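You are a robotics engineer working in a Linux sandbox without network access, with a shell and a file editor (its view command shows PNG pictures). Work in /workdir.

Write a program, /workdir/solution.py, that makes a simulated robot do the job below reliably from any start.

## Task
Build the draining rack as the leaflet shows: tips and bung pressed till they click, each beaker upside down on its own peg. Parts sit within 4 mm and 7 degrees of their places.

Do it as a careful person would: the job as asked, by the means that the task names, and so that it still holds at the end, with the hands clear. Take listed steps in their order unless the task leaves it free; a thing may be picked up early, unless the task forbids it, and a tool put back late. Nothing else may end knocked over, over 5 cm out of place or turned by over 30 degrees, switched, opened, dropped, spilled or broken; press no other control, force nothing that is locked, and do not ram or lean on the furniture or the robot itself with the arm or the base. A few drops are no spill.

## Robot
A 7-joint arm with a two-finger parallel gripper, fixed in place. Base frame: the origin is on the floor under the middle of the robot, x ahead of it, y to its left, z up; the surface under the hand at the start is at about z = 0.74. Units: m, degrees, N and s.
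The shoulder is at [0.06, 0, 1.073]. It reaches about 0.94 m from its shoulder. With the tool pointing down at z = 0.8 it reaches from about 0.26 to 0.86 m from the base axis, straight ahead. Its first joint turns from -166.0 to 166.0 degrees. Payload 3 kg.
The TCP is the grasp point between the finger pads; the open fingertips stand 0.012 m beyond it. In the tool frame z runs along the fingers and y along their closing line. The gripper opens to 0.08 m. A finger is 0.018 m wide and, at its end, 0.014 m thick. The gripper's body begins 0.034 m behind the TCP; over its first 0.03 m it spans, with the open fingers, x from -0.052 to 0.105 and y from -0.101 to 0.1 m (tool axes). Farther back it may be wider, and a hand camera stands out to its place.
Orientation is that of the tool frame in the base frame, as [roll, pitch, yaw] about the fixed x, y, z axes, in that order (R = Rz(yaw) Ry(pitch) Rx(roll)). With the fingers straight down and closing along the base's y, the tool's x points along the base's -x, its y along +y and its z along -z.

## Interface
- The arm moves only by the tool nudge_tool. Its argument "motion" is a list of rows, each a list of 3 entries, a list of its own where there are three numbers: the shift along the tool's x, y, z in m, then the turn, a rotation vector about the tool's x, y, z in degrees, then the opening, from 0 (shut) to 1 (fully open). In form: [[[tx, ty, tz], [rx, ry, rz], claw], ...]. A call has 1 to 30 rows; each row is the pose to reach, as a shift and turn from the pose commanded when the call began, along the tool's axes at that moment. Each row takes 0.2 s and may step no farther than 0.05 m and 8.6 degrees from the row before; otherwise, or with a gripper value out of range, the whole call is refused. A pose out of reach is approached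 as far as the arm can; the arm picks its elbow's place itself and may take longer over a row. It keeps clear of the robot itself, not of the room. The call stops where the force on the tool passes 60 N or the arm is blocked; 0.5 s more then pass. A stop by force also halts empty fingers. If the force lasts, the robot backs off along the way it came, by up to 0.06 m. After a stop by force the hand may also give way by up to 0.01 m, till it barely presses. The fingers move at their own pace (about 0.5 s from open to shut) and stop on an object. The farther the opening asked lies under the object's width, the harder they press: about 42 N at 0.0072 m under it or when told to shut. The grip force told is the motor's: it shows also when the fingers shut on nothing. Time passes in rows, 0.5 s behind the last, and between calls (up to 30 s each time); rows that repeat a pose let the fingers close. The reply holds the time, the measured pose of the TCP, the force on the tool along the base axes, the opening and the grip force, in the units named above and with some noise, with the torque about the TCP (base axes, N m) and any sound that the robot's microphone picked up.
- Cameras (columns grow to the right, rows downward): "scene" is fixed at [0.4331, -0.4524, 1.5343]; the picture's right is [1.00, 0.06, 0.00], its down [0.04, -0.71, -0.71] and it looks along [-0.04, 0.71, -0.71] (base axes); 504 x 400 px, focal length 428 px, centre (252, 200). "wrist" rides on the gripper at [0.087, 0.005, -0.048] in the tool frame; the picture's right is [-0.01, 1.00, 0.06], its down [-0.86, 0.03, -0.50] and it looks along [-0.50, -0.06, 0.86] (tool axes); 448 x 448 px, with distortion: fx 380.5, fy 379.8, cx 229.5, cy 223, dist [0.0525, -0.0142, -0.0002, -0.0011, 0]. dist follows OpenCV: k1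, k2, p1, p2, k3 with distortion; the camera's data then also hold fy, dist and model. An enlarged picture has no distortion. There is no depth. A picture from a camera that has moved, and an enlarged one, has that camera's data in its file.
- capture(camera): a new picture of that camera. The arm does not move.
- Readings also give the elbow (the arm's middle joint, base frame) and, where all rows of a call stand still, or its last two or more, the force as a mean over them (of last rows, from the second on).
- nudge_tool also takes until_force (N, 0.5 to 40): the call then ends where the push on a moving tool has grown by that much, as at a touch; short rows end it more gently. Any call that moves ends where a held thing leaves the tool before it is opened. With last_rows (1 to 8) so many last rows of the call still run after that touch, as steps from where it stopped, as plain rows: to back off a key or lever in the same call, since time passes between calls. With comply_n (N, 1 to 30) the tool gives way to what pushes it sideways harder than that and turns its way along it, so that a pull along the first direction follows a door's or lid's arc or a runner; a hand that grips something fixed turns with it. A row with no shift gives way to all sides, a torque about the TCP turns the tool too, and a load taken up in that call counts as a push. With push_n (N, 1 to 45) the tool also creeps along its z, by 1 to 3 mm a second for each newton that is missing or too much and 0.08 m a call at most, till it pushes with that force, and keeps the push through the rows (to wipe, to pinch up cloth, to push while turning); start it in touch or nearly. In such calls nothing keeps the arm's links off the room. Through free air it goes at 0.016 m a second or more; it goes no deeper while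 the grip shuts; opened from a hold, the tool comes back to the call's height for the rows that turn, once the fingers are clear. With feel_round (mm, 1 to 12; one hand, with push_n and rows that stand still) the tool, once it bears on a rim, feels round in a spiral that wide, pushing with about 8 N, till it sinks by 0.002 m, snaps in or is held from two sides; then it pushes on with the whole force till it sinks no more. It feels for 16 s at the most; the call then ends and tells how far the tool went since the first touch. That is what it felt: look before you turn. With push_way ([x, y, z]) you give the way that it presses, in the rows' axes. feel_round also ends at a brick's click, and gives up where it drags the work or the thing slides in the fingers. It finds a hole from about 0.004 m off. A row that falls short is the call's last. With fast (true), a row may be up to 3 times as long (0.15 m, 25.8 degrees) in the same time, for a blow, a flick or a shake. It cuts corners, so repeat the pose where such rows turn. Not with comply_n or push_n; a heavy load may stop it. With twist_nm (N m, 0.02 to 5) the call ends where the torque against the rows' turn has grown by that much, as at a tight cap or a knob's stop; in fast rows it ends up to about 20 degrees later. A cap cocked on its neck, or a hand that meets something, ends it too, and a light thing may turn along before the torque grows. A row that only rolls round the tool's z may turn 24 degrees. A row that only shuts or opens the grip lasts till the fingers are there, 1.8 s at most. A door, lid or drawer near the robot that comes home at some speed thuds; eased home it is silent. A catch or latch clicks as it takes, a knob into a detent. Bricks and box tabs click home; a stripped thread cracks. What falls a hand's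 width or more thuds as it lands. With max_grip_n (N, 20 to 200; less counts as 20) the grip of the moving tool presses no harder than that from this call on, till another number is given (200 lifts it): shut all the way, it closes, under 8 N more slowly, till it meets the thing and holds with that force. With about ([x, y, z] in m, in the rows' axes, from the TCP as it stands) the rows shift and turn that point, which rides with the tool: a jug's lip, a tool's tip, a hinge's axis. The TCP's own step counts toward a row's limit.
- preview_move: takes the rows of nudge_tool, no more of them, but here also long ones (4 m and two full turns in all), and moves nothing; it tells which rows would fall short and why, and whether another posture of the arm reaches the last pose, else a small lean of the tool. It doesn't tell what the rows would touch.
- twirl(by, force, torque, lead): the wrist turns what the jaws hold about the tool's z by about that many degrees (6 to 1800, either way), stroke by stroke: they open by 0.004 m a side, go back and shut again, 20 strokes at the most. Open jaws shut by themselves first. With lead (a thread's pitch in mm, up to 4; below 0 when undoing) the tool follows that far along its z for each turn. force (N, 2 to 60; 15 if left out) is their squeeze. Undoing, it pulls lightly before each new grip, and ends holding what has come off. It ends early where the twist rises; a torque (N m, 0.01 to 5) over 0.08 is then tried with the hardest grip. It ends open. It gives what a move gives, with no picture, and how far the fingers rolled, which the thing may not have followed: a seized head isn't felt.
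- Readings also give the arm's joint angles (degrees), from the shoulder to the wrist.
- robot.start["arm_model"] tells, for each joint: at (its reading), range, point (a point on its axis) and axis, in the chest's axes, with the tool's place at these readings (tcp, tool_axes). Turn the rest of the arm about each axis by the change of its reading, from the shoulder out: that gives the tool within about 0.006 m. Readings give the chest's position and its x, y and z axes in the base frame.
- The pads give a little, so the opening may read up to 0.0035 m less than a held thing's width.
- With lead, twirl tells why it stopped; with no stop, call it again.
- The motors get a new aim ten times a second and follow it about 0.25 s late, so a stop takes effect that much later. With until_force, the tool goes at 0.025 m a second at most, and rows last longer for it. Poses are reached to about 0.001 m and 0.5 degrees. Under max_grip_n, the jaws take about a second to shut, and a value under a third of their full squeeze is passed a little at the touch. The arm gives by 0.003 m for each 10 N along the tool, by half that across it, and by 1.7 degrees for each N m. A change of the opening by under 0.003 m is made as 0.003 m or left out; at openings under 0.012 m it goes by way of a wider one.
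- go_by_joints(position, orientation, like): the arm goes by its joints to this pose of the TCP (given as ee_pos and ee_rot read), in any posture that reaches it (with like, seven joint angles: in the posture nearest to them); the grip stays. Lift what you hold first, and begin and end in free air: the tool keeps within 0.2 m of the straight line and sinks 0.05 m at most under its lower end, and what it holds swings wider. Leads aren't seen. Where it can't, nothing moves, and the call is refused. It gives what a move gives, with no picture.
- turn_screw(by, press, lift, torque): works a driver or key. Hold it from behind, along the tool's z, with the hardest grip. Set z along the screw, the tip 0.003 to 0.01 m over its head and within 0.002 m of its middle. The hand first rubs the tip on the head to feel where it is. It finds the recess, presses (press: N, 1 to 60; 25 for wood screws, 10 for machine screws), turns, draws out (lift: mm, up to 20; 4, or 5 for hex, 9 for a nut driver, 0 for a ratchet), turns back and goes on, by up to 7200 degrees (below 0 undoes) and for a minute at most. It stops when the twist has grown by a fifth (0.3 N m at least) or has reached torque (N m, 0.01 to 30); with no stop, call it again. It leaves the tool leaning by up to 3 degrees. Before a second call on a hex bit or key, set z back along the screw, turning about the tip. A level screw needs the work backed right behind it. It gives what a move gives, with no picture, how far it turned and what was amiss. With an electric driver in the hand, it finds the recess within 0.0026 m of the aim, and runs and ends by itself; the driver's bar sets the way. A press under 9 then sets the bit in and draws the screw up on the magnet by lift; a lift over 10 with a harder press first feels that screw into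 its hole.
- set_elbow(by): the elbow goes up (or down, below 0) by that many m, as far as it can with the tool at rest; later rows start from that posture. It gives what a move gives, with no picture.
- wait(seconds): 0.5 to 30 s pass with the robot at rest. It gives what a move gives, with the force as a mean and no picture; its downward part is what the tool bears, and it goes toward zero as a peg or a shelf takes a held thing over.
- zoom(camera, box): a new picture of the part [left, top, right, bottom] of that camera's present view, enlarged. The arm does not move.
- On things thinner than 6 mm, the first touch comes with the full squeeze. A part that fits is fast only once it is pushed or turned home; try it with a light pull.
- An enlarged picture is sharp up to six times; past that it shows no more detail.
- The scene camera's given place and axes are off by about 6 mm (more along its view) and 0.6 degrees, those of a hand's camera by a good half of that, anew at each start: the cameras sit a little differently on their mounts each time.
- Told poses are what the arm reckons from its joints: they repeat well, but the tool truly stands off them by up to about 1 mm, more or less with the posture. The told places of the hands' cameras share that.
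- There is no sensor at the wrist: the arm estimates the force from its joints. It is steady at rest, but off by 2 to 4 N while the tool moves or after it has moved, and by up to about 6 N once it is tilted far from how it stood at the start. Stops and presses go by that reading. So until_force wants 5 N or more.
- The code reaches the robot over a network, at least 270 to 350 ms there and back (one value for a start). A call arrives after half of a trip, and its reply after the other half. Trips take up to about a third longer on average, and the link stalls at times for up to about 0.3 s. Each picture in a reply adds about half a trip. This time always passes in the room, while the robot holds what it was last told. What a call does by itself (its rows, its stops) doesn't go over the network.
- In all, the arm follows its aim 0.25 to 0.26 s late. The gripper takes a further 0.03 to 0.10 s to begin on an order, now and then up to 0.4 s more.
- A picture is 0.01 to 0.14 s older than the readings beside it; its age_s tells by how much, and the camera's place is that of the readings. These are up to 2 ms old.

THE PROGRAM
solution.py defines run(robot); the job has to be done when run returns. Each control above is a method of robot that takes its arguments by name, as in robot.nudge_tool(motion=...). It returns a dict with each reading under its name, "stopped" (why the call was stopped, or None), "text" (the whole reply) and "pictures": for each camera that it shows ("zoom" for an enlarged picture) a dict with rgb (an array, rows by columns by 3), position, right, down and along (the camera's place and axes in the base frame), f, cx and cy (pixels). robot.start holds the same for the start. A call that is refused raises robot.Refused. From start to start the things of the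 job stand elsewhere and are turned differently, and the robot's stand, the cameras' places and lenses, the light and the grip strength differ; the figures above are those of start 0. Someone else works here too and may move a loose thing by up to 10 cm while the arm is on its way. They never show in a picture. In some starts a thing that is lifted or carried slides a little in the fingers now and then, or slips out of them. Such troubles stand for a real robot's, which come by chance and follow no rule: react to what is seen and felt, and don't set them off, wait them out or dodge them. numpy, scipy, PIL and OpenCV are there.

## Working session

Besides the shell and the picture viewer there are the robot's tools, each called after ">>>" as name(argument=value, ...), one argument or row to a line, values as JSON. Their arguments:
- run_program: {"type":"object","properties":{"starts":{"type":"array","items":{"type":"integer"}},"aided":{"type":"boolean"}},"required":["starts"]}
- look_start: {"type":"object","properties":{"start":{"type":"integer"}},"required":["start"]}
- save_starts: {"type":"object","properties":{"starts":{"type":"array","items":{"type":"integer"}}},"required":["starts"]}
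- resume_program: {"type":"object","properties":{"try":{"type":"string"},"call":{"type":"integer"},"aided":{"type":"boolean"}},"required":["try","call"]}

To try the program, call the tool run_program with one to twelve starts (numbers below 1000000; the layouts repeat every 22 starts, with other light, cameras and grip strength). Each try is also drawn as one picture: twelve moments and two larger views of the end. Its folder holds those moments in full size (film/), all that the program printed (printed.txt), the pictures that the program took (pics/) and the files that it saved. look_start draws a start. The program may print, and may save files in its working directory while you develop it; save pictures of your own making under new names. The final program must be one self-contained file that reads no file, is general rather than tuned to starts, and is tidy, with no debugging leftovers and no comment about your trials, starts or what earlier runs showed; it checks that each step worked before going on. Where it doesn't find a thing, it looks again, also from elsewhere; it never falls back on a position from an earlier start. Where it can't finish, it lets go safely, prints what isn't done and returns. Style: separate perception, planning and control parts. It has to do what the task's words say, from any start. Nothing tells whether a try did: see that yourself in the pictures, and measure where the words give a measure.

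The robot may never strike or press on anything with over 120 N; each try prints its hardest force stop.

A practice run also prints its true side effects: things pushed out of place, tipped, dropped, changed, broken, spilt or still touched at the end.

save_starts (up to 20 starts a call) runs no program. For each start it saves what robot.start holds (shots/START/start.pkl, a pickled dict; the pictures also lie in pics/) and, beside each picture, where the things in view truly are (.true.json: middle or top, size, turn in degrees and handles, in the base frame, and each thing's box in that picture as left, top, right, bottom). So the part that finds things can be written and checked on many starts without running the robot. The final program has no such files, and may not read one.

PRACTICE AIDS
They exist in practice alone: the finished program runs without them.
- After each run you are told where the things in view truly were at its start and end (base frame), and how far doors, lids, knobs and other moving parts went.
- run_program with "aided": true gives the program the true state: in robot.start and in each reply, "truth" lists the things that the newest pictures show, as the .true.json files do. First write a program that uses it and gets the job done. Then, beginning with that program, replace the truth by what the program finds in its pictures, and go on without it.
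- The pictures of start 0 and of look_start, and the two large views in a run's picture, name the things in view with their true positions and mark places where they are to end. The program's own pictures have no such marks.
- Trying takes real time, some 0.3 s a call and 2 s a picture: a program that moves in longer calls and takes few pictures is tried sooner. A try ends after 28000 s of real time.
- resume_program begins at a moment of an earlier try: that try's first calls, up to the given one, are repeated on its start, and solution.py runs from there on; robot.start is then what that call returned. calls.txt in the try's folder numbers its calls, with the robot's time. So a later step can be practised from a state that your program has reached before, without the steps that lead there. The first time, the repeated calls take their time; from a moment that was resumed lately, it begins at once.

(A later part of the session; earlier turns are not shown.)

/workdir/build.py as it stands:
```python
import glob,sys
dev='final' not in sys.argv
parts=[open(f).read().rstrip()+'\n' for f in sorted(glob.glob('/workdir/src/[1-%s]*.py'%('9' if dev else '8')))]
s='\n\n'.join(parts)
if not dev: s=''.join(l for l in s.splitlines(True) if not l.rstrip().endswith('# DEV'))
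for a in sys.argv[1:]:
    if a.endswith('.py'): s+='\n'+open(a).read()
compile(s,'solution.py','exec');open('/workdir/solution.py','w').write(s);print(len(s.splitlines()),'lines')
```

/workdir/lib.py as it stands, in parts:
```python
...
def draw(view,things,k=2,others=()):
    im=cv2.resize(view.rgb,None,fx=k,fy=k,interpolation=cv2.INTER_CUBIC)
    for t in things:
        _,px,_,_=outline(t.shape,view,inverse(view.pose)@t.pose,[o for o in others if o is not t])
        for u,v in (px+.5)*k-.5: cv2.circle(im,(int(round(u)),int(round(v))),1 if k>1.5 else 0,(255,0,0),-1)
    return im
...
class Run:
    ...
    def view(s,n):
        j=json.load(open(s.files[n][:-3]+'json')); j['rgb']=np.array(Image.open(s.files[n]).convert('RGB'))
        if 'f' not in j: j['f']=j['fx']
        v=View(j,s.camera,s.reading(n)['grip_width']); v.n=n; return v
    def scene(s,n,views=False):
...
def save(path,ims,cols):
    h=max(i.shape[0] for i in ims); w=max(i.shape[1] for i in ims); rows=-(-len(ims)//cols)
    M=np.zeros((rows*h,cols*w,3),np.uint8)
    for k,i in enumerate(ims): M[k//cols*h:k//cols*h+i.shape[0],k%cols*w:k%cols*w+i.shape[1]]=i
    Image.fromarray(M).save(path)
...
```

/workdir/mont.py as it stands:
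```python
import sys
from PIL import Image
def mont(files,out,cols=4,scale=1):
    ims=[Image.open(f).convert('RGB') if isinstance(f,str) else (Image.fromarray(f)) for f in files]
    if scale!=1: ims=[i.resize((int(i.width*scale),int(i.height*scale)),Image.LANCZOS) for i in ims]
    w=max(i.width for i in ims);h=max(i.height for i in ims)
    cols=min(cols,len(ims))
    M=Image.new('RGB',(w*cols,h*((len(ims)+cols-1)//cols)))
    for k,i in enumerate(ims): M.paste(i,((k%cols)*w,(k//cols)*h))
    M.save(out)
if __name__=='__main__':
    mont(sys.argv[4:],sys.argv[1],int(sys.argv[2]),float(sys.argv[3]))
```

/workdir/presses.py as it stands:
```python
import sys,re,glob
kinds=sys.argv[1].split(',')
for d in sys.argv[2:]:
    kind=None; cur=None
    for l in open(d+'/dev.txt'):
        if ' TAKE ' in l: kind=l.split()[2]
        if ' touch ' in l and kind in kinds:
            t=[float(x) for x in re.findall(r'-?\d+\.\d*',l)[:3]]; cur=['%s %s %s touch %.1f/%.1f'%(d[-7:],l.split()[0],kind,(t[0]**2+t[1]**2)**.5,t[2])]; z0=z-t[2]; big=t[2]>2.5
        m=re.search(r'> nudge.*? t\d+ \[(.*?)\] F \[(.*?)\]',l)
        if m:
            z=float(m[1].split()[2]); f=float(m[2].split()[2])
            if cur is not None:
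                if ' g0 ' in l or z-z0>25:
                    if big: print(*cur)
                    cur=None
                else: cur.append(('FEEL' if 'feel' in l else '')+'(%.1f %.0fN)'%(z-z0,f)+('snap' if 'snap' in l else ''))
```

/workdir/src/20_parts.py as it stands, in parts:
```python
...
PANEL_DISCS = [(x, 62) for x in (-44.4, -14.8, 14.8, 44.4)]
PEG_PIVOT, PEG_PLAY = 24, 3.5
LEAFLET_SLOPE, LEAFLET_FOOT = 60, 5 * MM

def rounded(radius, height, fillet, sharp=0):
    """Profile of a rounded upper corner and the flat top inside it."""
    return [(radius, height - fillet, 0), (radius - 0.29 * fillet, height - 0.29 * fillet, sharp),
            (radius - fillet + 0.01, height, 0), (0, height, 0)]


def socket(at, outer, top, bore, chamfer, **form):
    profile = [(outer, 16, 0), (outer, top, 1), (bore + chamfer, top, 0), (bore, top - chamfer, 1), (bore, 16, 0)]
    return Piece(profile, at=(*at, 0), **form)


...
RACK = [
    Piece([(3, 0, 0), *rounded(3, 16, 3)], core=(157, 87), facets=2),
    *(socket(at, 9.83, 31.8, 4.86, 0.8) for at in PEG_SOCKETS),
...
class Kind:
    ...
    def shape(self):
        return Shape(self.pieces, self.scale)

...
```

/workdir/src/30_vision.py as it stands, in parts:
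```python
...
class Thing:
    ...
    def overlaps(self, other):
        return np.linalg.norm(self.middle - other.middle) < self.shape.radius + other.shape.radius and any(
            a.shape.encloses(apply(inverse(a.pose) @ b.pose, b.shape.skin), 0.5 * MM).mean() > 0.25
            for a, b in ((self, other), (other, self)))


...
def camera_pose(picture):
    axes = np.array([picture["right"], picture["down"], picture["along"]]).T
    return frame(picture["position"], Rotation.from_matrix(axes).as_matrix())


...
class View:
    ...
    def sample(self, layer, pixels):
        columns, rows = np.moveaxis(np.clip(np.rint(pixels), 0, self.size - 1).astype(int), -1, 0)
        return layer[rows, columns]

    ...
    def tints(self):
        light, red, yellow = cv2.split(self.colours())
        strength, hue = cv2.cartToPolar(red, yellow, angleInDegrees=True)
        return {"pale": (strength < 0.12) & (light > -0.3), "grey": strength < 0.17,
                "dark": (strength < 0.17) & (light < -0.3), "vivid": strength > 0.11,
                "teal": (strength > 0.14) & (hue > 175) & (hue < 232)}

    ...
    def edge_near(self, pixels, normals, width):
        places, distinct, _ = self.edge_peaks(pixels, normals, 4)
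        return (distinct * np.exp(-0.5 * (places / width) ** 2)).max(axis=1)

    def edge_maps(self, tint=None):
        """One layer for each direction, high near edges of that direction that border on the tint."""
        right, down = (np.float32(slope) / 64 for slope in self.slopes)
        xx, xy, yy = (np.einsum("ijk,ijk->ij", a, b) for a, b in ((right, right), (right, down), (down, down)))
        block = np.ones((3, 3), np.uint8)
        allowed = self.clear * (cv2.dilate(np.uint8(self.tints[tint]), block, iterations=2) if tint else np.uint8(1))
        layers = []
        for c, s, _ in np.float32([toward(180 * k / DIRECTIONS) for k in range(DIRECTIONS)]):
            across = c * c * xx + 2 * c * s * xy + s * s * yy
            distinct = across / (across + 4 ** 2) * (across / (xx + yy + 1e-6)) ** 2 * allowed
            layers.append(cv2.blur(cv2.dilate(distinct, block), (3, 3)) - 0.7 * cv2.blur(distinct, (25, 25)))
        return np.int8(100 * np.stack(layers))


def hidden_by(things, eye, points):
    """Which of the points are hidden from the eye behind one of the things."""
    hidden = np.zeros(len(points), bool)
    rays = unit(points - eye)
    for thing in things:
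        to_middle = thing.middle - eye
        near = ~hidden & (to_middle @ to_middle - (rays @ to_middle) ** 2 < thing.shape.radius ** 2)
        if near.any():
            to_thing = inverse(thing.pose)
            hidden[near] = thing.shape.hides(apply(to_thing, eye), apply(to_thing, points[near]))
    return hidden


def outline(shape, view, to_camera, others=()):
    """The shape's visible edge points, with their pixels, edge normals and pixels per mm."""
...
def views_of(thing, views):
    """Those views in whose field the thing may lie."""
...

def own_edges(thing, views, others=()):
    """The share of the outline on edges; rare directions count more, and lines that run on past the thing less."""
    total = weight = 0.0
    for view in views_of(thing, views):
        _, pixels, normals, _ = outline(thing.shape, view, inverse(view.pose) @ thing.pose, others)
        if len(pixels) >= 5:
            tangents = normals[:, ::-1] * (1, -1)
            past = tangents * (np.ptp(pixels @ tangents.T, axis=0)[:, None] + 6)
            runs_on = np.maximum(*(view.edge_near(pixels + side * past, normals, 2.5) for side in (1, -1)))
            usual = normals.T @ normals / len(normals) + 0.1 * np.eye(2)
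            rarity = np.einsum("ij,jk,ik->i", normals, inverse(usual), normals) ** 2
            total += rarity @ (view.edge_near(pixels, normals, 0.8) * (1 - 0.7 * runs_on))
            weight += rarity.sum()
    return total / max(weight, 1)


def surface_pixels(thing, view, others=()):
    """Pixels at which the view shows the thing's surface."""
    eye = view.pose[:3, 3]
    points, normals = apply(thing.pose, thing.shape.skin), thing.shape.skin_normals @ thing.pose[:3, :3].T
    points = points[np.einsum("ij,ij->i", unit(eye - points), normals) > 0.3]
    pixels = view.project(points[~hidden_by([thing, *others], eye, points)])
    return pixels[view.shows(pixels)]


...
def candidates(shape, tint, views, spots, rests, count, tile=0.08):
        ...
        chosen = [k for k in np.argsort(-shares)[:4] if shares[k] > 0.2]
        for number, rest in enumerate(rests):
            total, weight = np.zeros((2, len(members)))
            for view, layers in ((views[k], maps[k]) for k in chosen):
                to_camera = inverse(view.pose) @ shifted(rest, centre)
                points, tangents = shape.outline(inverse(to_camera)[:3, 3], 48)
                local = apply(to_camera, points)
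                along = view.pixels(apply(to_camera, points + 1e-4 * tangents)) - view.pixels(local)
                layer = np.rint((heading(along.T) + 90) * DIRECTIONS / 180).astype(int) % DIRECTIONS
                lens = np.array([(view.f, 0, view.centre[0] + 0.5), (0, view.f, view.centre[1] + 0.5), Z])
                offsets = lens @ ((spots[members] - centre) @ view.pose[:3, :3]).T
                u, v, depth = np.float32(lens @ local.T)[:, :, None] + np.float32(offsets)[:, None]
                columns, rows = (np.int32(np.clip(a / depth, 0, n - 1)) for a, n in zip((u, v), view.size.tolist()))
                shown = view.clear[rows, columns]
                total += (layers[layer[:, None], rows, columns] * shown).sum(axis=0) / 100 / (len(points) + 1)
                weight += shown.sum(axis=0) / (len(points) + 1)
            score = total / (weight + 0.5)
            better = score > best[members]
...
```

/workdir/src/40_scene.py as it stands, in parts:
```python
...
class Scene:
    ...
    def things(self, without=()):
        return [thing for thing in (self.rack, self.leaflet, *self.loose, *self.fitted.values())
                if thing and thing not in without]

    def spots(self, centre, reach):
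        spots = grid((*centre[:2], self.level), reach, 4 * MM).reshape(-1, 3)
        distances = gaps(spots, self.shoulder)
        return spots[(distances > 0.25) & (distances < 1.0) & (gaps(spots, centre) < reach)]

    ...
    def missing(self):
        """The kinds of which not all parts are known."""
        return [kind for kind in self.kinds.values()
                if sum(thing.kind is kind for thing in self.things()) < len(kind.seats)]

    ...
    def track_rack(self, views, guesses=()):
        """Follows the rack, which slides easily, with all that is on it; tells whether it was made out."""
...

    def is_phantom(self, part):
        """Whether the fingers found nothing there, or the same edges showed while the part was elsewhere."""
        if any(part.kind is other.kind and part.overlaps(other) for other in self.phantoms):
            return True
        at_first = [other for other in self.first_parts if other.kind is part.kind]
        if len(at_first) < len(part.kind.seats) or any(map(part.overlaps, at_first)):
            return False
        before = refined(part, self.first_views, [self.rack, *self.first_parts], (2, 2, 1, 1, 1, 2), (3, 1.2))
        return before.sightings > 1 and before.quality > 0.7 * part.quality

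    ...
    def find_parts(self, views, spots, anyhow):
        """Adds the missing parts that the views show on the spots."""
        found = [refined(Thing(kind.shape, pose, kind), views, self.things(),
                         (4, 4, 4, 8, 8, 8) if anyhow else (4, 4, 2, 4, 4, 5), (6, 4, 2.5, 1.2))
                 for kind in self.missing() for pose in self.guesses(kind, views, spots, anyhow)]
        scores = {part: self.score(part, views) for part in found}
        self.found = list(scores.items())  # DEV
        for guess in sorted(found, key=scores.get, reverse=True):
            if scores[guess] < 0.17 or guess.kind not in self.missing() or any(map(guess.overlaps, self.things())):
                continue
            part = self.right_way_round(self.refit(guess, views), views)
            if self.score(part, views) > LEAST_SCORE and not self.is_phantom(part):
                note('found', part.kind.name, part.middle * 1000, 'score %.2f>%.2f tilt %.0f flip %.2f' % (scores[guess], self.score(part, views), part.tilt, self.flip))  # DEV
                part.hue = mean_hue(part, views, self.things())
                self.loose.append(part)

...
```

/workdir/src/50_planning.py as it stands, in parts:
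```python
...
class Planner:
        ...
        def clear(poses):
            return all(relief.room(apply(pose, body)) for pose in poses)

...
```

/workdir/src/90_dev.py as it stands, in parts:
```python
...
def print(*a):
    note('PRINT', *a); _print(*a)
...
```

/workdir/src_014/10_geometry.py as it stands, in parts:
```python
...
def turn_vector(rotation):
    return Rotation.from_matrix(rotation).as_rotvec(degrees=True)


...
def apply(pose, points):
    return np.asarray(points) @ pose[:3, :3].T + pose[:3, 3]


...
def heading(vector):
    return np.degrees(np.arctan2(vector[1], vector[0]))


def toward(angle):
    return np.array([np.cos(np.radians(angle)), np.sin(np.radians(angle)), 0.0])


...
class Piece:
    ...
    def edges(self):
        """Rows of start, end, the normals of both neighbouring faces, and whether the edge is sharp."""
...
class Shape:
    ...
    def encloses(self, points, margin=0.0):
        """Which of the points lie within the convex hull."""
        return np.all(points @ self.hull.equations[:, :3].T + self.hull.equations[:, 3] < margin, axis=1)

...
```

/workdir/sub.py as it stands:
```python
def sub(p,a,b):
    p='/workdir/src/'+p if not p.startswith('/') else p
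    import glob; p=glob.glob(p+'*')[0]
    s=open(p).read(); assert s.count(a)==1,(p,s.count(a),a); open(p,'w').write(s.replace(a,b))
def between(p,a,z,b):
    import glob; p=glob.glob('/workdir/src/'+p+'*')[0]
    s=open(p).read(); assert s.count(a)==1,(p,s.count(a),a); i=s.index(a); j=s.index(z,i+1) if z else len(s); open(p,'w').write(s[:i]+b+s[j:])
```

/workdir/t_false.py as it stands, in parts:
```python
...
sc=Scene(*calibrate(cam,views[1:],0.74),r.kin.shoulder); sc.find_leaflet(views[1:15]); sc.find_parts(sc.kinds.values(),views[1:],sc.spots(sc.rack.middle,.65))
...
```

```bash
cd /workdir && sed -n 105,150p src/20_parts.py && sed -n 1,145p src/30_vision.py
```

```text
    @property
    def wobbles(self):
        """Pegs have some play in their sockets, and what is on them leans along."""
        return self.seats[0][:2] in PEG_SOCKETS

    @property
    def mm(self):
        return self.scale * MM


PARTS = [
    Kind("dish", "pale", DISH, [(78, -44, 16)], depth=8, round=False, squeeze=25,
         holds=[*(Hold((x, 0, 25), 55.8, 0, abs(x) / 20) for x in (0, 14, 28)),
                *(Hold((40.6, y, 25), 2.6, 90, 2 + abs(y) / 20) for y in (0, -12, 12)),
                *(Hold((x, 26.6, 25), 2.6, 0, 2 + abs(x) / 20) for x in (0, -26, 26))],
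         falls=[(0, 90), (90, 0), (0, 180)], pinches=[Hold((30, 0, 12), 55.8)], rights=40),
    Kind("bung", "dark", BUNG, [(143, -44, 18)], depth=6.3, pressed=True, clicks=True,
         holds=[Hold((0, 0, 25), 20.9), Hold((0, 0, 28), 20.9, cost=2)],
         falls=[(0, 90), (0, 180)], pinches=[Hold((0, 0, z), 20.9) for z in (12, 16, 20)], rights=8),
    Kind("grate", "teal", GRATE, [(78, -44, 19.8)], depth=21, round=False,
         holds=[Hold((0, 0, 36), 11.6, 90), Hold((0, 0, 37), 25, 0, 1), Hold((0, 7, 38), 11.6, 90, 2),
                Hold((0, 0, 40), 11.6, 90, 2), Hold((4, 0, 40), 25, 0, 3)],
         falls=[(111, 0), (0, 138)], pinches=[Hold((26, 0, 4), 46.6), Hold((0, 4, 28), 11.6, 90)], rights=52),
    Kind("hoop", "grey", HOOP, [(x, -44, 16) for x in (-142, -105, -68)], depth=14, round=False, pressed=True,
         holds=[Hold((0, 0, 86), 12, 90), Hold((0, 0, 92), 12, 90, 1)],
         falls=[(0, 88)], pinches=[Hold((0, 0, 68), 61.9)]),
    Kind("pot", "grey", POT, [(-12, -44, 16.5)], depth=14, squeeze=25,
         holds=[Hold((0, 0, 72), 55.6), Hold((0, 0, 78), 55.6, cost=1), Hold((5, 0, 74), 55.6, cost=4)],
         falls=[(0, 90), (0, 180)], pinches=[Hold((0, 0, z), 55.6) for z in (12, 68)], rights=16),
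    Kind("insert", "teal", INSERT, [(-12, -44, 20.8)], depth=77,
         holds=[Hold((0, 0, 96), 15.7), Hold((0, 0, 101), 15.7, cost=1)],
         falls=[(0, 99.6)], pinches=[Hold((0, 0, 94), 15.7)], rights=20),
    Kind("peg", "pale", PEG, [(*at, 17.2) for at in PEG_SOCKETS], depth=15.3, pressed=True,
         holds=[Hold((0, 0, 83), 13.2), Hold((0, 0, 90), 13.2, cost=1)],
         falls=[(0, 92.3)], pinches=[Hold((0, 0, 82), 13.2), Hold((0, 0, 62), 13.2)]),
    Kind("tip", "teal", TIP, [(*at, 108) for at in PEG_SOCKETS], depth=9, pressed=True, clicks=True,
         holds=[Hold((0, 0, 15), 20.1), Hold((0, 0, 17.5), 20.1, cost=1), Hold((3.5, 0, 15), 20.1, cost=2.5),
                Hold((0, 0, 20), 20.1, cost=3), Hold((0, 0, 22), 20.1, cost=7)],
         falls=[(0, 90), (0, 180)], pinches=[Hold((0, 0, z), 20.1) for z in (4, 9)], rights=36),
    Kind("beaker", "vivid", BEAKER, [(*at, 57.2) for at in PEG_SOCKETS], depth=64.4, squeeze=20,
         holds=[Hold((0, 0, 58), 50), Hold((0, 0, 66), 49, cost=1), Hold((5, 0, 64), 49, cost=4)],
         falls=[(0, 93.5), (0, 180)], pinches=[Hold((0, 0, 54), 49.5), Hold((0, 0, 12), 54.5)], rights=16)]
# ======================================================================================
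# Perception: pictures and model fitting
# ======================================================================================

DIRECTIONS = 8


@dataclass(eq=False)
class Thing:
    """Quality is the share of its outline that met edges; sightings count how often all of it was in view."""
    shape: Shape
    pose: np.ndarray
    kind: Kind = None
    quality: float = 0.0
    sightings: float = 0.0
    hue: float = 0.0

    @property
    def middle(self):
        return apply(self.pose, self.shape.middle)

    @property
    def top(self):
        return apply(self.pose, self.shape.high * Z)

    @property
    def corners(self):
        return apply(self.pose, self.shape.corners)

    @property
    def tilt(self):
        return angle_between(self.pose[:3, 2], Z)

    @property
    def fallen(self):
        return bool(self.tilt > 35)

    @property
    def evidence(self):
        """Compares poses of one thing, in favour of the one that accounts for more edges."""
        return self.quality * np.sqrt(self.sightings)

    def moved(self, motion):
        return replace(self, pose=motion @ self.pose)

    def overlaps(self, other):
        return np.linalg.norm(self.middle - other.middle) < self.shape.radius + other.shape.radius and any(
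            a.shape.encloses(apply(inverse(a.pose) @ b.pose, b.shape.skin), 0.5 * MM).mean() > 0.25
            for a, b in ((self, other), (other, self)))


def tool_pose(reading):
    return frame(reading["ee_pos"], Rotation.from_euler("xyz", reading["ee_rot"], degrees=True).as_matrix())


def camera_pose(picture):
    axes = np.array([picture["right"], picture["down"], picture["along"]]).T
    return frame(picture["position"], Rotation.from_matrix(axes).as_matrix())


def tones(rgb):
    """Log brightness and two colour differences, which don't depend on the exposure."""
    mix = np.float32([(1 / 3, 1 / 3, 1 / 3), (0.707, -0.707, 0), (0.408, 0.408, -0.816)])
    return np.log(np.float32(rgb) + 8) @ mix.T


class Camera:
    """What has been learnt about the wrist camera: the error of its mount and its colour cast."""

    def __init__(self, start):
        self.told = inverse(tool_pose(start)) @ camera_pose(start["pictures"]["wrist"])
        self.error = np.eye(4)
        self.cast = np.zeros(2)

    @property
    def in_tool(self):
        return self.told @ self.error

    def learn_cast(self, views):
        self.cast = np.median([np.median(tones(view.rgb[view.clear][::7]), axis=0)[1:] for view in views], axis=0)


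class View:
    """One undistorted picture of the wrist camera."""

    def __init__(self, picture, camera, opening):
        self.rgb, self.camera, self.opening = np.asarray(picture["rgb"]), camera, opening
        self.f, self.centre = picture["f"], np.array([picture["cx"], picture["cy"]]) - 0.5
        self.told, self.size = camera_pose(picture), np.array(self.rgb.shape[1::-1])
        if "dist" in picture:
            lens, ideal = (np.array([(self.f, 0, self.centre[0]), (0, fy, self.centre[1]), (0, 0, 1)])
                           for fy in (picture["fy"], self.f))
            maps = cv2.initUndistortRectifyMap(lens, np.float64(picture["dist"]), None, ideal, self.size, cv2.CV_32FC1)
            self.rgb = cv2.remap(self.rgb, *maps, cv2.INTER_CUBIC, borderMode=cv2.BORDER_REPLICATE)

    @property
    def pose(self):
        return self.told @ self.camera.error

    @property
    def tool(self):
        return self.told @ inverse(self.camera.told)

    def pixels(self, local):
        return self.centre + self.f * local[..., :2] / np.maximum(local[..., 2:], 1e-3)

    def project(self, points):
        return self.pixels(apply(inverse(self.pose), points))

    def sample(self, layer, pixels):
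        columns, rows = np.moveaxis(np.clip(np.rint(pixels), 0, self.size - 1).astype(int), -1, 0)
        return layer[rows, columns]

    @cached_property
    def clear(self):
        """Which pixels are away from the border and not covered by the fingers."""
        mask = np.zeros(self.rgb.shape[:2], np.uint8)
        mask[6:-6, 6:-6] = 1
        for side, (low, high) in itertools.product((1, -1), [((-10.5, -1, -14), (10.5, 16, 13.5)),
                                                             ((-12, 5, -14), (12, 20, -6)),
                                                             ((-13, 6, -34), (13, 28, -14))]):
            corners = (np.array(list(itertools.product(*zip(low, high)))) * MM + Y * self.opening / 2) * (1, side, 1)
            pixels = self.pixels(apply(inverse(self.camera.in_tool), corners))
            cv2.fillConvexPoly(mask, cv2.convexHull(np.int32(pixels)), 0)
        return mask > 0

    def without(self, held):
        """Masks what the fingers hold, given in the tool frame; returns the view."""
        mask = np.uint8(self.clear)
        for quad in self.project(apply(self.tool @ held.pose, held.shape.quads)):
            cv2.fillConvexPoly(mask, np.int32(quad.clip(-9999, 9999)), 0)
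        self.clear = cv2.erode(mask, np.ones((3, 3))) > 0
        return self

    def shows(self, pixels):
        return self.sample(self.clear, pixels)

    def colours(self):
        """Tones with the picture's own brightness and the camera's cast taken out."""
        colours = tones(cv2.GaussianBlur(self.rgb, (0, 0), 1.0))
        return colours - np.float32([np.median(colours[::4, ::4, 0]), *self.camera.cast])

    @cached_property
    def tints(self):
        light, red, yellow = cv2.split(self.colours())
```

```bash
cd /workdir && cat lib.py sub.py lg.sh show.py pr_head.py; ls runs | tail -20; du -sh runs; df -h . | tail -1
```

```text
import glob,pickle,time,sys,json,os
os.environ.setdefault('OPENBLAS_NUM_THREADS','1')
for _f in sorted(glob.glob('/workdir/src/[1-8]*.py')): exec(compile(open(_f).read(),_f,'exec'))
from mont import mont
def note(*a): print('   ',*a)
np.set_printoptions(precision=2,suppress=True,linewidth=170)
def draw(view,things,k=2,others=()):
    im=cv2.resize(view.rgb,None,fx=k,fy=k,interpolation=cv2.INTER_CUBIC)
    for t in things:
        _,px,_,_=outline(t.shape,view,inverse(view.pose)@t.pose,[o for o in others if o is not t])
        for u,v in (px+.5)*k-.5: cv2.circle(im,(int(round(u)),int(round(v))),1 if k>1.5 else 0,(255,0,0),-1)
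    return im
from PIL import Image
class Run:
    def __init__(s,d):
        s.d=d if os.path.isdir(d) else '/workdir/runs/'+d
        D=pickle.load(open(s.d+'/dev.pkl','rb')); s.calls=D['calls']; s.states=D['states']; s.start=D['start']; s.D=D
        s.camera=Camera(s.start)
        if s.states:
            st=s.states[0]; s.camera.error=st['error']; s.camera.cast=st['cast']; s.camera.told=st['told']
        files=sorted((f for f in glob.glob(s.d+'/pics/*.png') if not os.path.basename(f).startswith('000')),key=lambda f:int(os.path.basename(f).split('_')[0]))
        s.shots=[i+1 for i,c in enumerate(s.calls) if c[0] in('capture','zoom')]
        if len(files)!=len(s.shots): print('pics',len(files),'shots',len(s.shots))
        s.files=dict(zip(s.shots,files)); s.kin=Kinematics(s.start)
    def reading(s,n):
        while n>0 and 'ee_pos' not in s.calls[n-1][2]: n-=1
        return s.calls[n-1][2] if n else s.start
    def view(s,n):
        j=json.load(open(s.files[n][:-3]+'json')); j['rgb']=np.array(Image.open(s.files[n]).convert('RGB'))
        if 'f' not in j: j['f']=j['fx']
        v=View(j,s.camera,s.reading(n)['grip_width']); v.n=n; return v
    def scene(s,n,views=False):
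        st=([t for t in s.states if t['n']<=n] or s.states[:1])[-1]
        sc=Scene(Thing(Shape(RACK,st['scale'],2.5),st['rack']),st['scale'],s.kin.shoulder)
        sc.leaflet=Thing(Shape(LEAFLET,spacing=3),st['leaflet']); sc.table=st.get('table'); sc.hues=st['hues']
        mk=lambda l:[Thing(sc.kinds[k].shape,p,sc.kinds[k],hue=h) for k,p,h in l]
        sc.first_parts=mk(st.get('first',s.states[0]['loose'])); sc.bumps=st.get('bumps')
        if views: sc.first_views=[s.view(m) for m in st['first_views']]
        sc.loose=[Thing(sc.kinds[k].shape,p,sc.kinds[k],hue=h) for k,p,h in st['loose']]
        sc.fitted={k:Thing(sc.kinds[k[0]].shape,p,sc.kinds[k[0]],hue=h) for k,(p,h) in st['fitted'].items()}
        return sc
def save(path,ims,cols):
    h=max(i.shape[0] for i in ims); w=max(i.shape[1] for i in ims); rows=-(-len(ims)//cols)
    M=np.zeros((rows*h,cols*w,3),np.uint8)
    for k,i in enumerate(ims): M[k//cols*h:k//cols*h+i.shape[0],k%cols*w:k%cols*w+i.shape[1]]=i
    Image.fromarray(M).save(path)
def label(im,t):
    im=np.ascontiguousarray(im); cv2.putText(im,str(t),(4,16),0,0.55,(255,255,0),2); return im
def sub(p,a,b):
    p='/workdir/src/'+p if not p.startswith('/') else p
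    import glob; p=glob.glob(p+'*')[0]
    s=open(p).read(); assert s.count(a)==1,(p,s.count(a),a); open(p,'w').write(s.replace(a,b))
def between(p,a,z,b):
    import glob; p=glob.glob('/workdir/src/'+p+'*')[0]
    s=open(p).read(); assert s.count(a)==1,(p,s.count(a),a); i=s.index(a); j=s.index(z,i+1) if z else len(s); open(p,'w').write(s[:i]+b+s[j:])
#!/bin/bash
# lg.sh DIR FROM TO
awk -v a=$2 -v b=$3 '$1>=a && $1<=b' runs/$1/dev.txt | sed -E 's/joints allow a turn about the tool.s z of: \[[^]]*\]//; s/the force on the tool changed by as much as was asked; the commanded pose now lies on the row.s line, as far along as the tool got/TOUCH/; s/mean force:/mf/; s/the tool went since the first touch/went/; s/stops so far[^N]*N//; s/ +/ /g; s/\[ /[/g'
from lib import *
r=Run(sys.argv[1]); ns=[int(a) for a in sys.argv[3:]]
ns=[min(r.shots,key=lambda m:abs(m-n)) for n in ns]
save('/tmp/s.png',[label(r.view(n).rgb,n) for n in ns],int(sys.argv[2]))
import numpy as np
from scipy.spatial.transform import Rotation as Ro
np.set_printoptions(precision=1,suppress=True)
class A:
    def __init__(s,robot): s.robot=robot; s.r=robot.start; s.claw=0; s.R=Ro.from_euler('xyz',s.r['ee_rot'],degrees=True).as_matrix()
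    def go(s,d,n=2,tag='',rot=(0,0,0),**k):
        v=s.R.T@np.array(d)/1000; w=s.R.T@np.array(rot,float)
        s.r=r=s.robot.nudge_tool(motion=[[(v*(i+1)/n).tolist(),(w*(i+1)/n).tolist(),s.claw] for i in range(n)],**k)
        s.R=Ro.from_rotvec(rot,degrees=True).as_matrix()@s.R
        print(tag,np.array(r['ee_pos'])*1000,r['force'],r['wrist_torque'],r['grip_width'],r.get('heard',''),(r['stopped'] or '')[17:75])
        return r
    def ramp(s,step=1,top=50,n=30):
        for k in range(n):
            r=s.go((0,0,-step))
            if r['stopped'] or r['force'][2]>top or r.get('heard'): break
014_start35
015_start29
016_start29
017_start29
018_start33
019_start33
020_start36
020_start44
020_start45
020_start47
020_start48
020_start49
020_start50
020_start51
020_start52
020_start53
020_start55
020_start56
021_start49
022_start49
2.4G	runs
/dev/vda        252G  3.9G   78G   5% /
```

```bash
cd /workdir && python3 build.py && cp -r src src_020 && ./lg.sh 020_start47 78 100 | cut -c1-200; grep -n "bung" runs/020_start47/printed.txt | head; ls runs/020_start47; cat > /tmp/t47.py <<'E'
from lib import *
r=Run('020_start47'); sc=r.scene(85,True); views=[r.view(n) for n in (87,89,91,93)]
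sc.track_rack(views)
kind=sc.kinds['bung']
print([k.name for k in sc.missing()])
E
cp /tmp/t47.py t47.py; python3 t47.py
```

```text
2151 lines
 78 > nudge 6 {'until_force': 8} t207 [724.1 265.6 774.1] F [-0.7 0.9 1.4] w28.1 g0 j3 22
 79 update bung True 3 [-0.1 -0.1 0.2] [-0.1 0.4 -0.2] q 0.82 z 4.3 tilt 0.8
 80 > nudge 2 {'max_grip_n': 200} t209 [724.2 265.6 774.4] F [0. 0.6 0.7] w18.2 g62 j3 22
 81 > nudge 5 t211 [723.8 265.5 804.1] F [-0.3 -0.9 -0.7] w18.2 g62 j3 23
 82 hand bung 0 w 18.2 r 0.86 | [-0.2 -0.6 -0.1] [0. -0. -0.] q 0.78 | [-0.2 -0.6 -0.1] [0. -0. -0.] q 0.78 | [-0.4 -0.6 0. ] [0.1 -0.1 -0. ] q 0.79
 83 > nudge 25 t217 [533.2 -129.3 836.1] F [-0.1 0.2 -0.2] w0.0 g45 j3 -4 stopped in row 21: the held thing left the tool
 83 PRINT Setback at the bung: the arm was stopped: stopped in row 21: the held thing left the tool; the commanded pose is now the measured one
 84 > nudge 2 t218 [533.2 -129.3 836.3] F [-0.1 0.4 0. ] w29.0 g0 j3 -4
 85 > nudge 6 t220 [532.9 -129.6 876.5] F [0.9 0.7 -1.1] w29.0 g0 j3 -5
 85 SEARCH_NEAR [532.6 -129.5 824.2]
 86 > nudge 11 t223 [548.8 -117.8 992.2] F [0.5 -1. 0.4] w29.0 g0 j3 -7
 88 > nudge 13 t228 [506.5 -87. 987.8] F [-0.4 -0.4 -0.9] w29.0 g0 j3 -7
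 90 > nudge 13 t232 [486. -148. 987.1] F [-0.2 0.5 -0.4] w29.0 g0 j3 -13
 92 > go_by 0 t235 [542.4 -178.4 987.4] F [-0.1 -0.1 -1.2] w29.0 g0 j3 -16
 93 rack [0.3 0. -0.5] [0. -0. 0.1] q 0.67 s 3.27
 93 found bung [566.9 -103.2 793. ] score 0.23>0.33 tilt 166 flip 1.10
 93 missing [] level 747.1 scale 0.937 [33. 79.5 -120.6 142.2]
 93 TAKE bung [566.9 -103.2 793. ] Spot tilt 166>114 cost 7.7 pitch 148 w 20 real 716
 94 > go_by 0 t244 [566.7 -85.6 968.5] F [-1. -0.2 -0.7] w29.0 g0 j3 -9
 96 > nudge 18 t249 [517.9 -57.2 956.1] F [1. 0.5 0.4] w29.0 g0 j3 -9
 98 > nudge 15 t254 [565.4 -104.8 849.1] F [0.1 0.1 1.8] w29.0 g0 j3 -1
 99 unconfirmed bung [566.7 -103.2 794.1] q 0.21 s 2.39
 99 update bung False 3 [0. 0. 0.] [0. 0. 0.] q 0.34 z 33.1 tilt 165.5
 99 unconfirmed bung [566.5 -102.8 793.6] q 0.21 s 0.74
 99 PRINT Setback at the bung: the bung is no longer where it was
100 > nudge 6 t256 [565.4 -105.4 889.3] F [1. -1.7 -0.9] w29.0 g0 j3 -3
100 SEARCH_NEAR [566.9 -103.2 793. ]
1:Setback at the bung: the arm was stopped: stopped in row 21: the held thing left the tool; the commanded pose is now the measured one
2:Setback at the bung: the bung is no longer where it was
3:Setback at the bung: a bung is nowhere to be seen
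4:Setback at the bung: a bung is nowhere to be seen
5:Setback at the bung: a bung is nowhere to be seen
6:Setback at the bung: a bung is nowhere to be seen
7:Setback at the bung: a bung is nowhere to be seen
8:Stopping: the bung can't be fitted
9:Not done: bung 1 of 1, grate 1 of 1, hoop 1 of 3, hoop 2 of 3, hoop 3 of 3, pot 1 of 1, insert 1 of 1, peg 1 of 4, peg 2 of 4, peg 3 of 4, peg 4 of 4, tip 1 of 4, tip 2 of 4, tip 3 of 4, tip 4 of 4, beaker 1 of 4, beaker 2 of 4, beaker 3 of 4, beaker 4 of 4
calls.txt
dev.pkl
dev.txt
film
film.png
pics
printed.txt
solution.pyTraceback (most recent call last):
  File "/workdir/t47.py", line 3, in <module>
    sc.track_rack(views)
    ~~~~~~~~~~~~~^^^^^^^
  File "/workdir/src/40_scene.py", line 234, in track_rack
    note('rack', dpose(self.rack.pose, best.pose), 'q %.2f s %.2f' % (best.quality, best.sightings))  # DEV
                 ^^^^^
NameError: name 'dpose' is not defined
```

```bash
cd /workdir && cat >> lib.py <<'E'
def dpose(a, b):
    return '%s %s' % ((b - a)[:3, 3] * 1000, turn_vector(b[:3, :3] @ a[:3, :3].T))
E
cat > t47.py <<'E'
from lib import *
r=Run('020_start47'); sc=r.scene(85,True); views=[r.view(n) for n in (87,89,91,93)]
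sc.track_rack(views)
kind=sc.kinds['bung']
print([k.name for k in sc.missing()])
t=time.time()
sc.find_parts(views,sc.spots(np.array([.5326,-.1295,0]),0.15),True)
print(time.time()-t)
for p,s in sorted(sc.found,key=lambda a:-a[1])[:10]: print(p.middle*1000,'%.2f q %.2f tilt %.0f'%(s,p.quality,p.tilt))
save('/tmp/s.png',[draw(v,sc.loose[-1:],1.5) for v in views],2)
E
python3 t47.py
```

```text
    rack [ 0.31  0.03 -0.51] [ 0.   -0.    0.06] q 0.67 s 3.27
['bung']
    found bung [ 565.48 -105.36  779.46] score 0.23>0.56 tilt 177 flip 1.81
1.7882659435272217
[ 565.38 -105.48  773.33] 0.68 q 0.78 tilt 1
[ 565.43 -105.72  779.08] 0.60 q 0.70 tilt 177
[ 565.39 -105.72  779.2 ] 0.59 q 0.69 tilt 177
[ 474.31 -161.85  759.91] 0.41 q 0.77 tilt 178
[ 474.33 -161.76  767.7 ] 0.38 q 0.61 tilt 167
[ 475.69 -161.28  762.22] 0.33 q 0.55 tilt 14
[ 473.   -160.56  761.84] 0.30 q 0.50 tilt 16
[ 561.51 -152.64  771.93] 0.30 q 0.51 tilt 179
[ 567.08 -107.58  775.97] 0.30 q 0.36 tilt 85
[ 566.85 -107.66  776.35] 0.30 q 0.36 tilt 85
```

View /tmp/s.png

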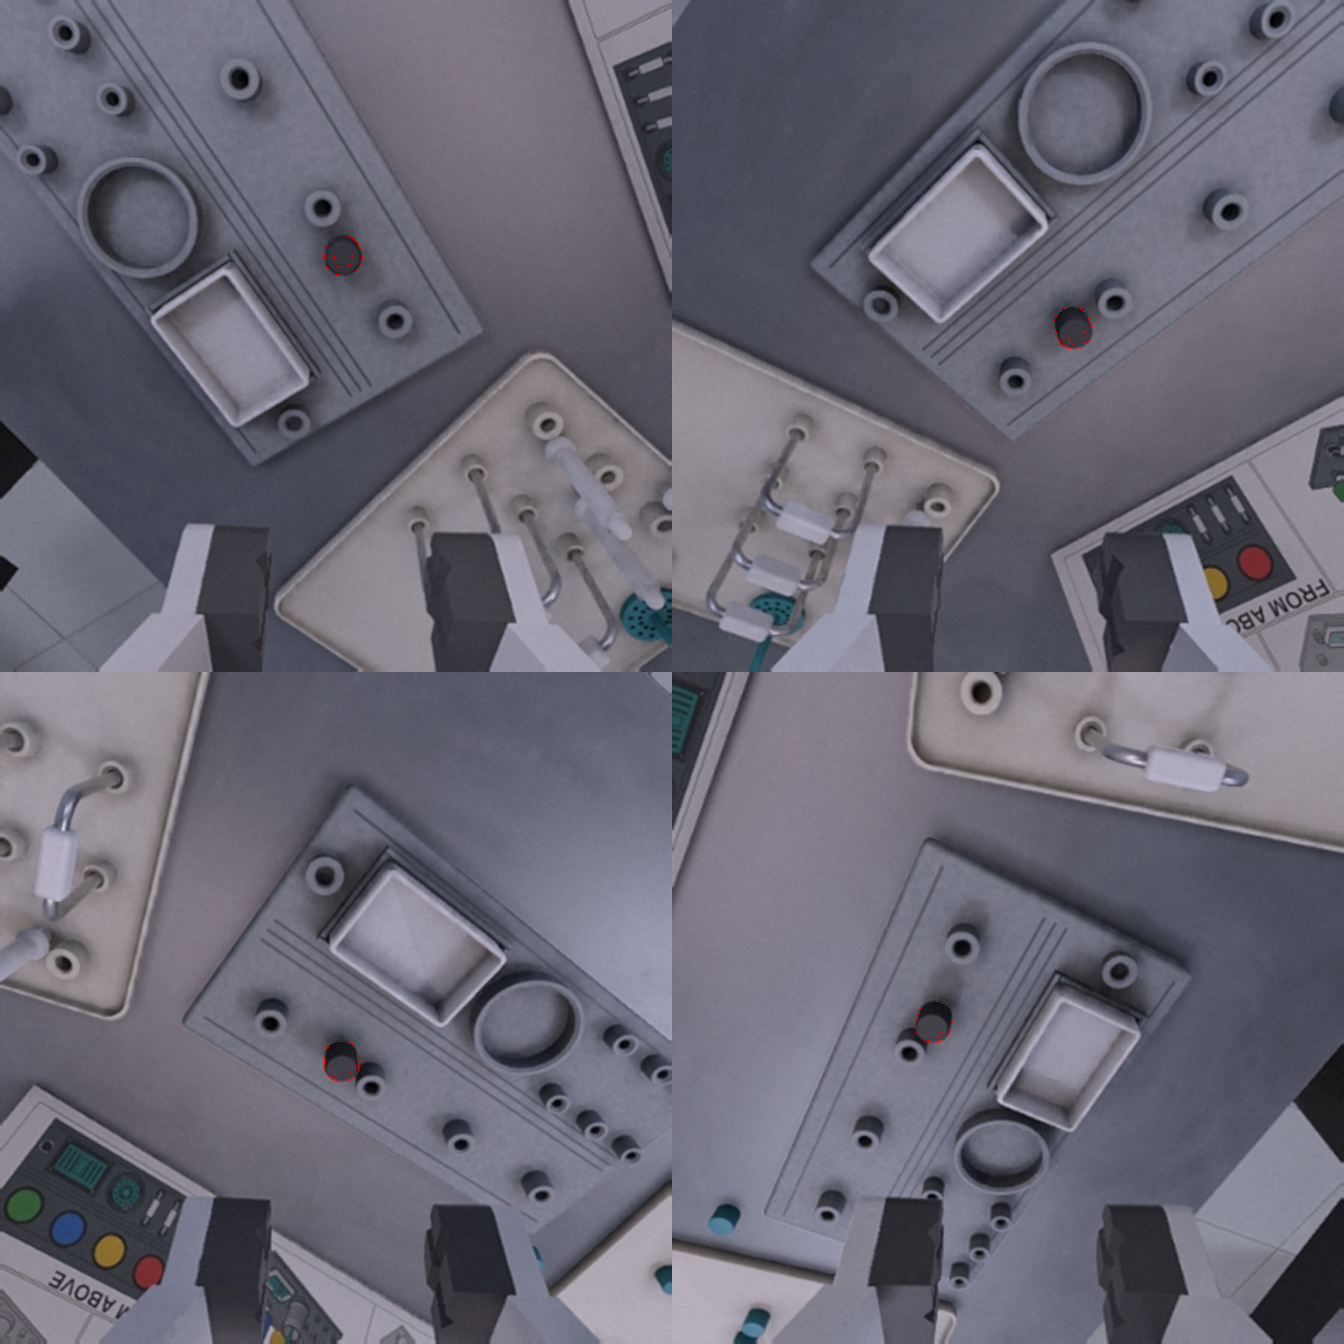

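```bash
cd /workdir && cat >> t47.py <<'E'
for p,s in sorted(sc.found,key=lambda a:-a[1])[:4]: print('overlaps',[ (t.kind.name if t.kind else 'rack/leaflet') for t in sc.things() if p.overlaps(t)])
E
python3 t47.py | tail -4; cat t_false.py
```

```text
overlaps ['rack/leaflet', 'bung']
overlaps ['rack/leaflet', 'bung']
overlaps ['rack/leaflet', 'bung']
overlaps ['rack/leaflet']
from lib import *
r=Run('013_start8')
views=[r.view(n) for n in r.shots]
cam=r.camera
cam.cast=np.median([np.median(tones(view.rgb[view.clear][::7]), axis=0)[1:] for view in views], axis=0)
sc=Scene(*calibrate(cam,views[1:],0.74),r.kin.shoulder); sc.find_leaflet(views[1:15]); sc.find_parts(sc.kinds.values(),views[1:],sc.spots(sc.rack.middle,.65))
for s,p in sorted(sc.found,key=lambda e:-e[0]):
    if p.kind.name in('hoop','pot','peg') and s>0.25: print(p.kind.name,'%.2f'%s,p.middle*1000,p in sc.loose,'s %.1f'%p.sightings)
bad=[p for p in sc.loose if p.kind.name=='hoop'][2]
vs=[v for v in views_of(bad,views) if v.shows(v.project(bad.middle))]
save('/tmp/s.png',[np.vstack([draw(v,sc.things(),1),v.rgb]) for v in vs],4)
```

```bash
cd /workdir && cat > /tmp/e1.py <<'E'
from sub import *
sub('30','''        self.told, self.size = camera_pose(picture), np.array(self.rgb.shape[1::-1])
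''','''        self.told, self.size = camera_pose(picture), np.array(self.rgb.shape[1::-1])
        self.explained = np.zeros(self.rgb.shape[:2], np.uint8)
''')
sub('30','''    def shows(self, pixels):
''','''    def explain(self, things):
        """Marks the edges of the things that are known, with one bit for each direction."""
        layers = np.zeros((*self.clear.shape, DIRECTIONS), np.uint8)
        for thing in things:
            others = [other for other in things if other is not thing]
            _, pixels, normals, _ = outline(thing.shape, self, inverse(self.pose) @ thing.pose, others)
            columns, rows = np.rint(pixels).astype(int).T
            for slack in -12, 0, 12:
                layers[rows, columns, direction_number(heading(normals.T) + slack)] = 1
        self.explained = np.packbits(cv2.dilate(layers, np.ones((3, 3))), axis=2, bitorder="little")[:, :, 0]

    def shows(self, pixels):
''')
sub('30','''def tones(rgb):''','''def direction_number(angle):
    return np.rint(angle * DIRECTIONS / 180).astype(int) % DIRECTIONS


def tones(rgb):''')
sub('30','''                layer = np.rint((heading(along.T) + 90) * DIRECTIONS / 180).astype(int) % DIRECTIONS
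''','''                layer = direction_number(heading(along.T) + 90)
''')
between('30','''    def edge_maps(self, tint=None):''','''

def hidden_by''','''    def edge_maps(self, tint=None):
        """One layer for each direction, high near unexplained edges of that direction that border on the tint."""
        right, down = (np.float32(slope) / 64 for slope in self.slopes)
        xx, xy, yy = (np.einsum("ijk,ijk->ij", a, b) for a, b in ((right, right), (right, down), (down, down)))
        block = np.ones((3, 3), np.uint8)
        allowed = self.clear * (cv2.dilate(np.uint8(self.tints[tint]), block, iterations=2) if tint else np.uint8(1))
        layers = []
        for number in range(DIRECTIONS):
            c, s, _ = np.float32(toward(180 * number / DIRECTIONS))
            across = c * c * xx + 2 * c * s * xy + s * s * yy
            distinct = across / (across + 4 ** 2) * (across / (xx + yy + 1e-6)) ** 2 * allowed
            distinct[self.explained >> number & 1 > 0] *= 0.3
            layers.append(cv2.blur(cv2.dilate(distinct, block), (3, 3)) - 0.7 * cv2.blur(distinct, (25, 25)))
        return np.int8(100 * np.stack(layers))
''')
between('30','''def own_edges(''','''

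def surface_pixels''','''def own_edges(thing, views, others=()):
    """The share of the outline that lies on edges.

    Rare directions count more; lines that run on past the thing, or that belong to known things, count less.
    """
    total = weight = 0.0
    for view in views_of(thing, views):
        _, pixels, normals, _ = outline(thing.shape, view, inverse(view.pose) @ thing.pose, others)
        if len(pixels) >= 5:
            tangents = normals[:, ::-1] * (1, -1)
            past = tangents * (np.ptp(pixels @ tangents.T, axis=0)[:, None] + 6)
            runs_on = np.maximum(*(view.edge_near(pixels + side * past, normals, 2.5) for side in (1, -1)))
            known = view.sample(view.explained, pixels) >> direction_number(heading(normals.T)) & 1
            usual = normals.T @ normals / len(normals) + 0.1 * np.eye(2)
            rarity = np.einsum("ij,jk,ik->i", normals, inverse(usual), normals) ** 2
            total += rarity @ (view.edge_near(pixels, normals, 0.8) * (1 - 0.7 * runs_on) * (1 - known))
            weight += rarity @ (1 - 0.6 * known)
    return total / max(weight, 1)
''')
sub('40','''    def is_phantom(self, part):''','''    def has_no_room(self, part):
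        """Whether a part would be inside the rack's plate or another thing."""
        skin = apply(inverse(self.rack.pose) @ part.pose, part.shape.skin)
        in_plate = self.rack.shape.encloses(skin) & (skin[:, 2] < (PLATE_TOP - 3) * part.kind.mm)
        return in_plate.mean() > 0.15 or any(map(part.overlaps, self.things([self.rack])))

    def is_phantom(self, part):''')
sub('40','''        """Adds the missing parts that the views show on the spots."""
''','''        """Adds the missing parts that the views show on the spots."""
        for view in views:
            view.explain(self.things())
''')
sub('40','''guess.kind not in self.missing() or any(map(guess.overlaps, self.things())):''','''guess.kind not in self.missing() or self.has_no_room(guess):''')
sub('20','''PEG_PIVOT, PEG_PLAY = 24, 3.5
''','''PLATE_TOP, PEG_PIVOT, PEG_PLAY = 16, 24, 3.5
''')
sub('20','''    profile = [(outer, 16, 0), (outer, top, 1), (bore + chamfer, top, 0), (bore, top - chamfer, 1), (bore, 16, 0)]
''','''    profile = [(outer, PLATE_TOP, 0), (outer, top, 1), (bore + chamfer, top, 0), (bore, top - chamfer, 1),
               (bore, PLATE_TOP, 0)]
''')
sub('20','*rounded(3, 16, 3)]','*rounded(3, PLATE_TOP, 3)]')
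E
python3 /tmp/e1.py 2>&1 | tail -3 || true; PYTHONPATH=/workdir python3 /tmp/e1.py; python3 t47.py
```

```text
    rack [ 0.31  0.03 -0.51] [ 0.   -0.    0.06] q 0.67 s 3.27
['bung']
    found bung [ 565.38 -105.47  773.32] score 0.68>0.68 tilt 1 flip 0.80
1.5465421676635742
[ 565.38 -105.48  773.33] 0.68 q 0.78 tilt 1
[ 565.43 -105.72  779.08] 0.60 q 0.70 tilt 177
[ 565.39 -105.72  779.2 ] 0.59 q 0.69 tilt 177
[ 568.17 -104.51  775.47] 0.33 q 0.38 tilt 86
[ 567.08 -107.58  775.97] 0.30 q 0.36 tilt 85
[ 567.01 -104.76  760.68] 0.27 q 0.33 tilt 16
[ 566.51 -105.17  788.85] 0.22 q 0.29 tilt 11
[ 561.51 -152.64  771.93] 0.22 q 0.51 tilt 179
[ 562.88 -109.55  759.48] 0.19 q 0.21 tilt 176
[ 561.79 -152.9   764.51] 0.11 q 0.43 tilt 178
overlaps ['rack/leaflet', 'bung']
overlaps ['rack/leaflet', 'bung']
overlaps ['rack/leaflet', 'bung']
overlaps ['rack/leaflet', 'bung']Traceback (most recent call last):
  File "/tmp/e1.py", line 25, in <module>
    sub('30','''                layer = np.rint((heading(along.T) + 90) * DIRECTIONS / 180).astype(int) % DIRECTIONS
    ~~~^^^^^^^^^^^^^^^^^^^^^^^^^^^^^^^^^^^^^^^^^^^^^^^^^^^^^^^^^^^^^^^^^^^^^^^^^^^^^^^^^^^^^^^^^^^^^^^^^^^^^^^^^^^^^
    ''','''                layer = direction_number(heading(along.T) + 90)
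    ^^^^^^^^^^^^^^^^^^^^^^^^^^^^^^^^^^^^^^^^^^^^^^^^^^^^^^^^^^^^^^^^^^^^^^
    ''')
    ^^^^
  File "/workdir/sub.py", line 4, in sub
    s=open(p).read(); assert s.count(a)==1,(p,s.count(a),a); open(p,'w').write(s.replace(a,b))
                             ^^^^^^^^^^^^^
AssertionError: ('/workdir/src/30_vision.py', 0, '                layer = np.rint((heading(along.T) + 90) * DIRECTIONS / 180).astype(int) % DIRECTIONS\n')
```

```bash
cd /workdir && python3 presses.py bung runs/020* | cut -c1-220; grep -n "TAKE bung" runs/020_start49/dev.txt | head -2
```

```text
start45 99 bung touch 0.6/6.4 (4.8 13N) (3.4 20N) (3.5 3N)
start48 85 bung touch 0.3/5.3 (0.8 2N) (-0.5 15N)snap (-0.5 1N)
start49 133 bung touch 0.6/6.6 FEEL(6.5 9N) (6.4 13N) (6.4 8N) (17.2 -1N)
start55 86 bung touch 1.4/6.2 (4.8 9N) (4.1 20N) (3.1 23N) (2.8 26N) (3.1 3N)
start56 87 bung touch 1.5/6.4 (3.7 9N) (-0.5 15N)snap (-0.5 24N) (-0.4 3N)
114: 92 TAKE bung [401.7 543.1 750.9] Seat tilt 0>0 cost 3.5 pitch 10 w 21 real 724
192:153 TAKE bung [384.2 540.2 749.1] Spot tilt 94>90 cost 3.2 pitch 100 w 21 real 900
```

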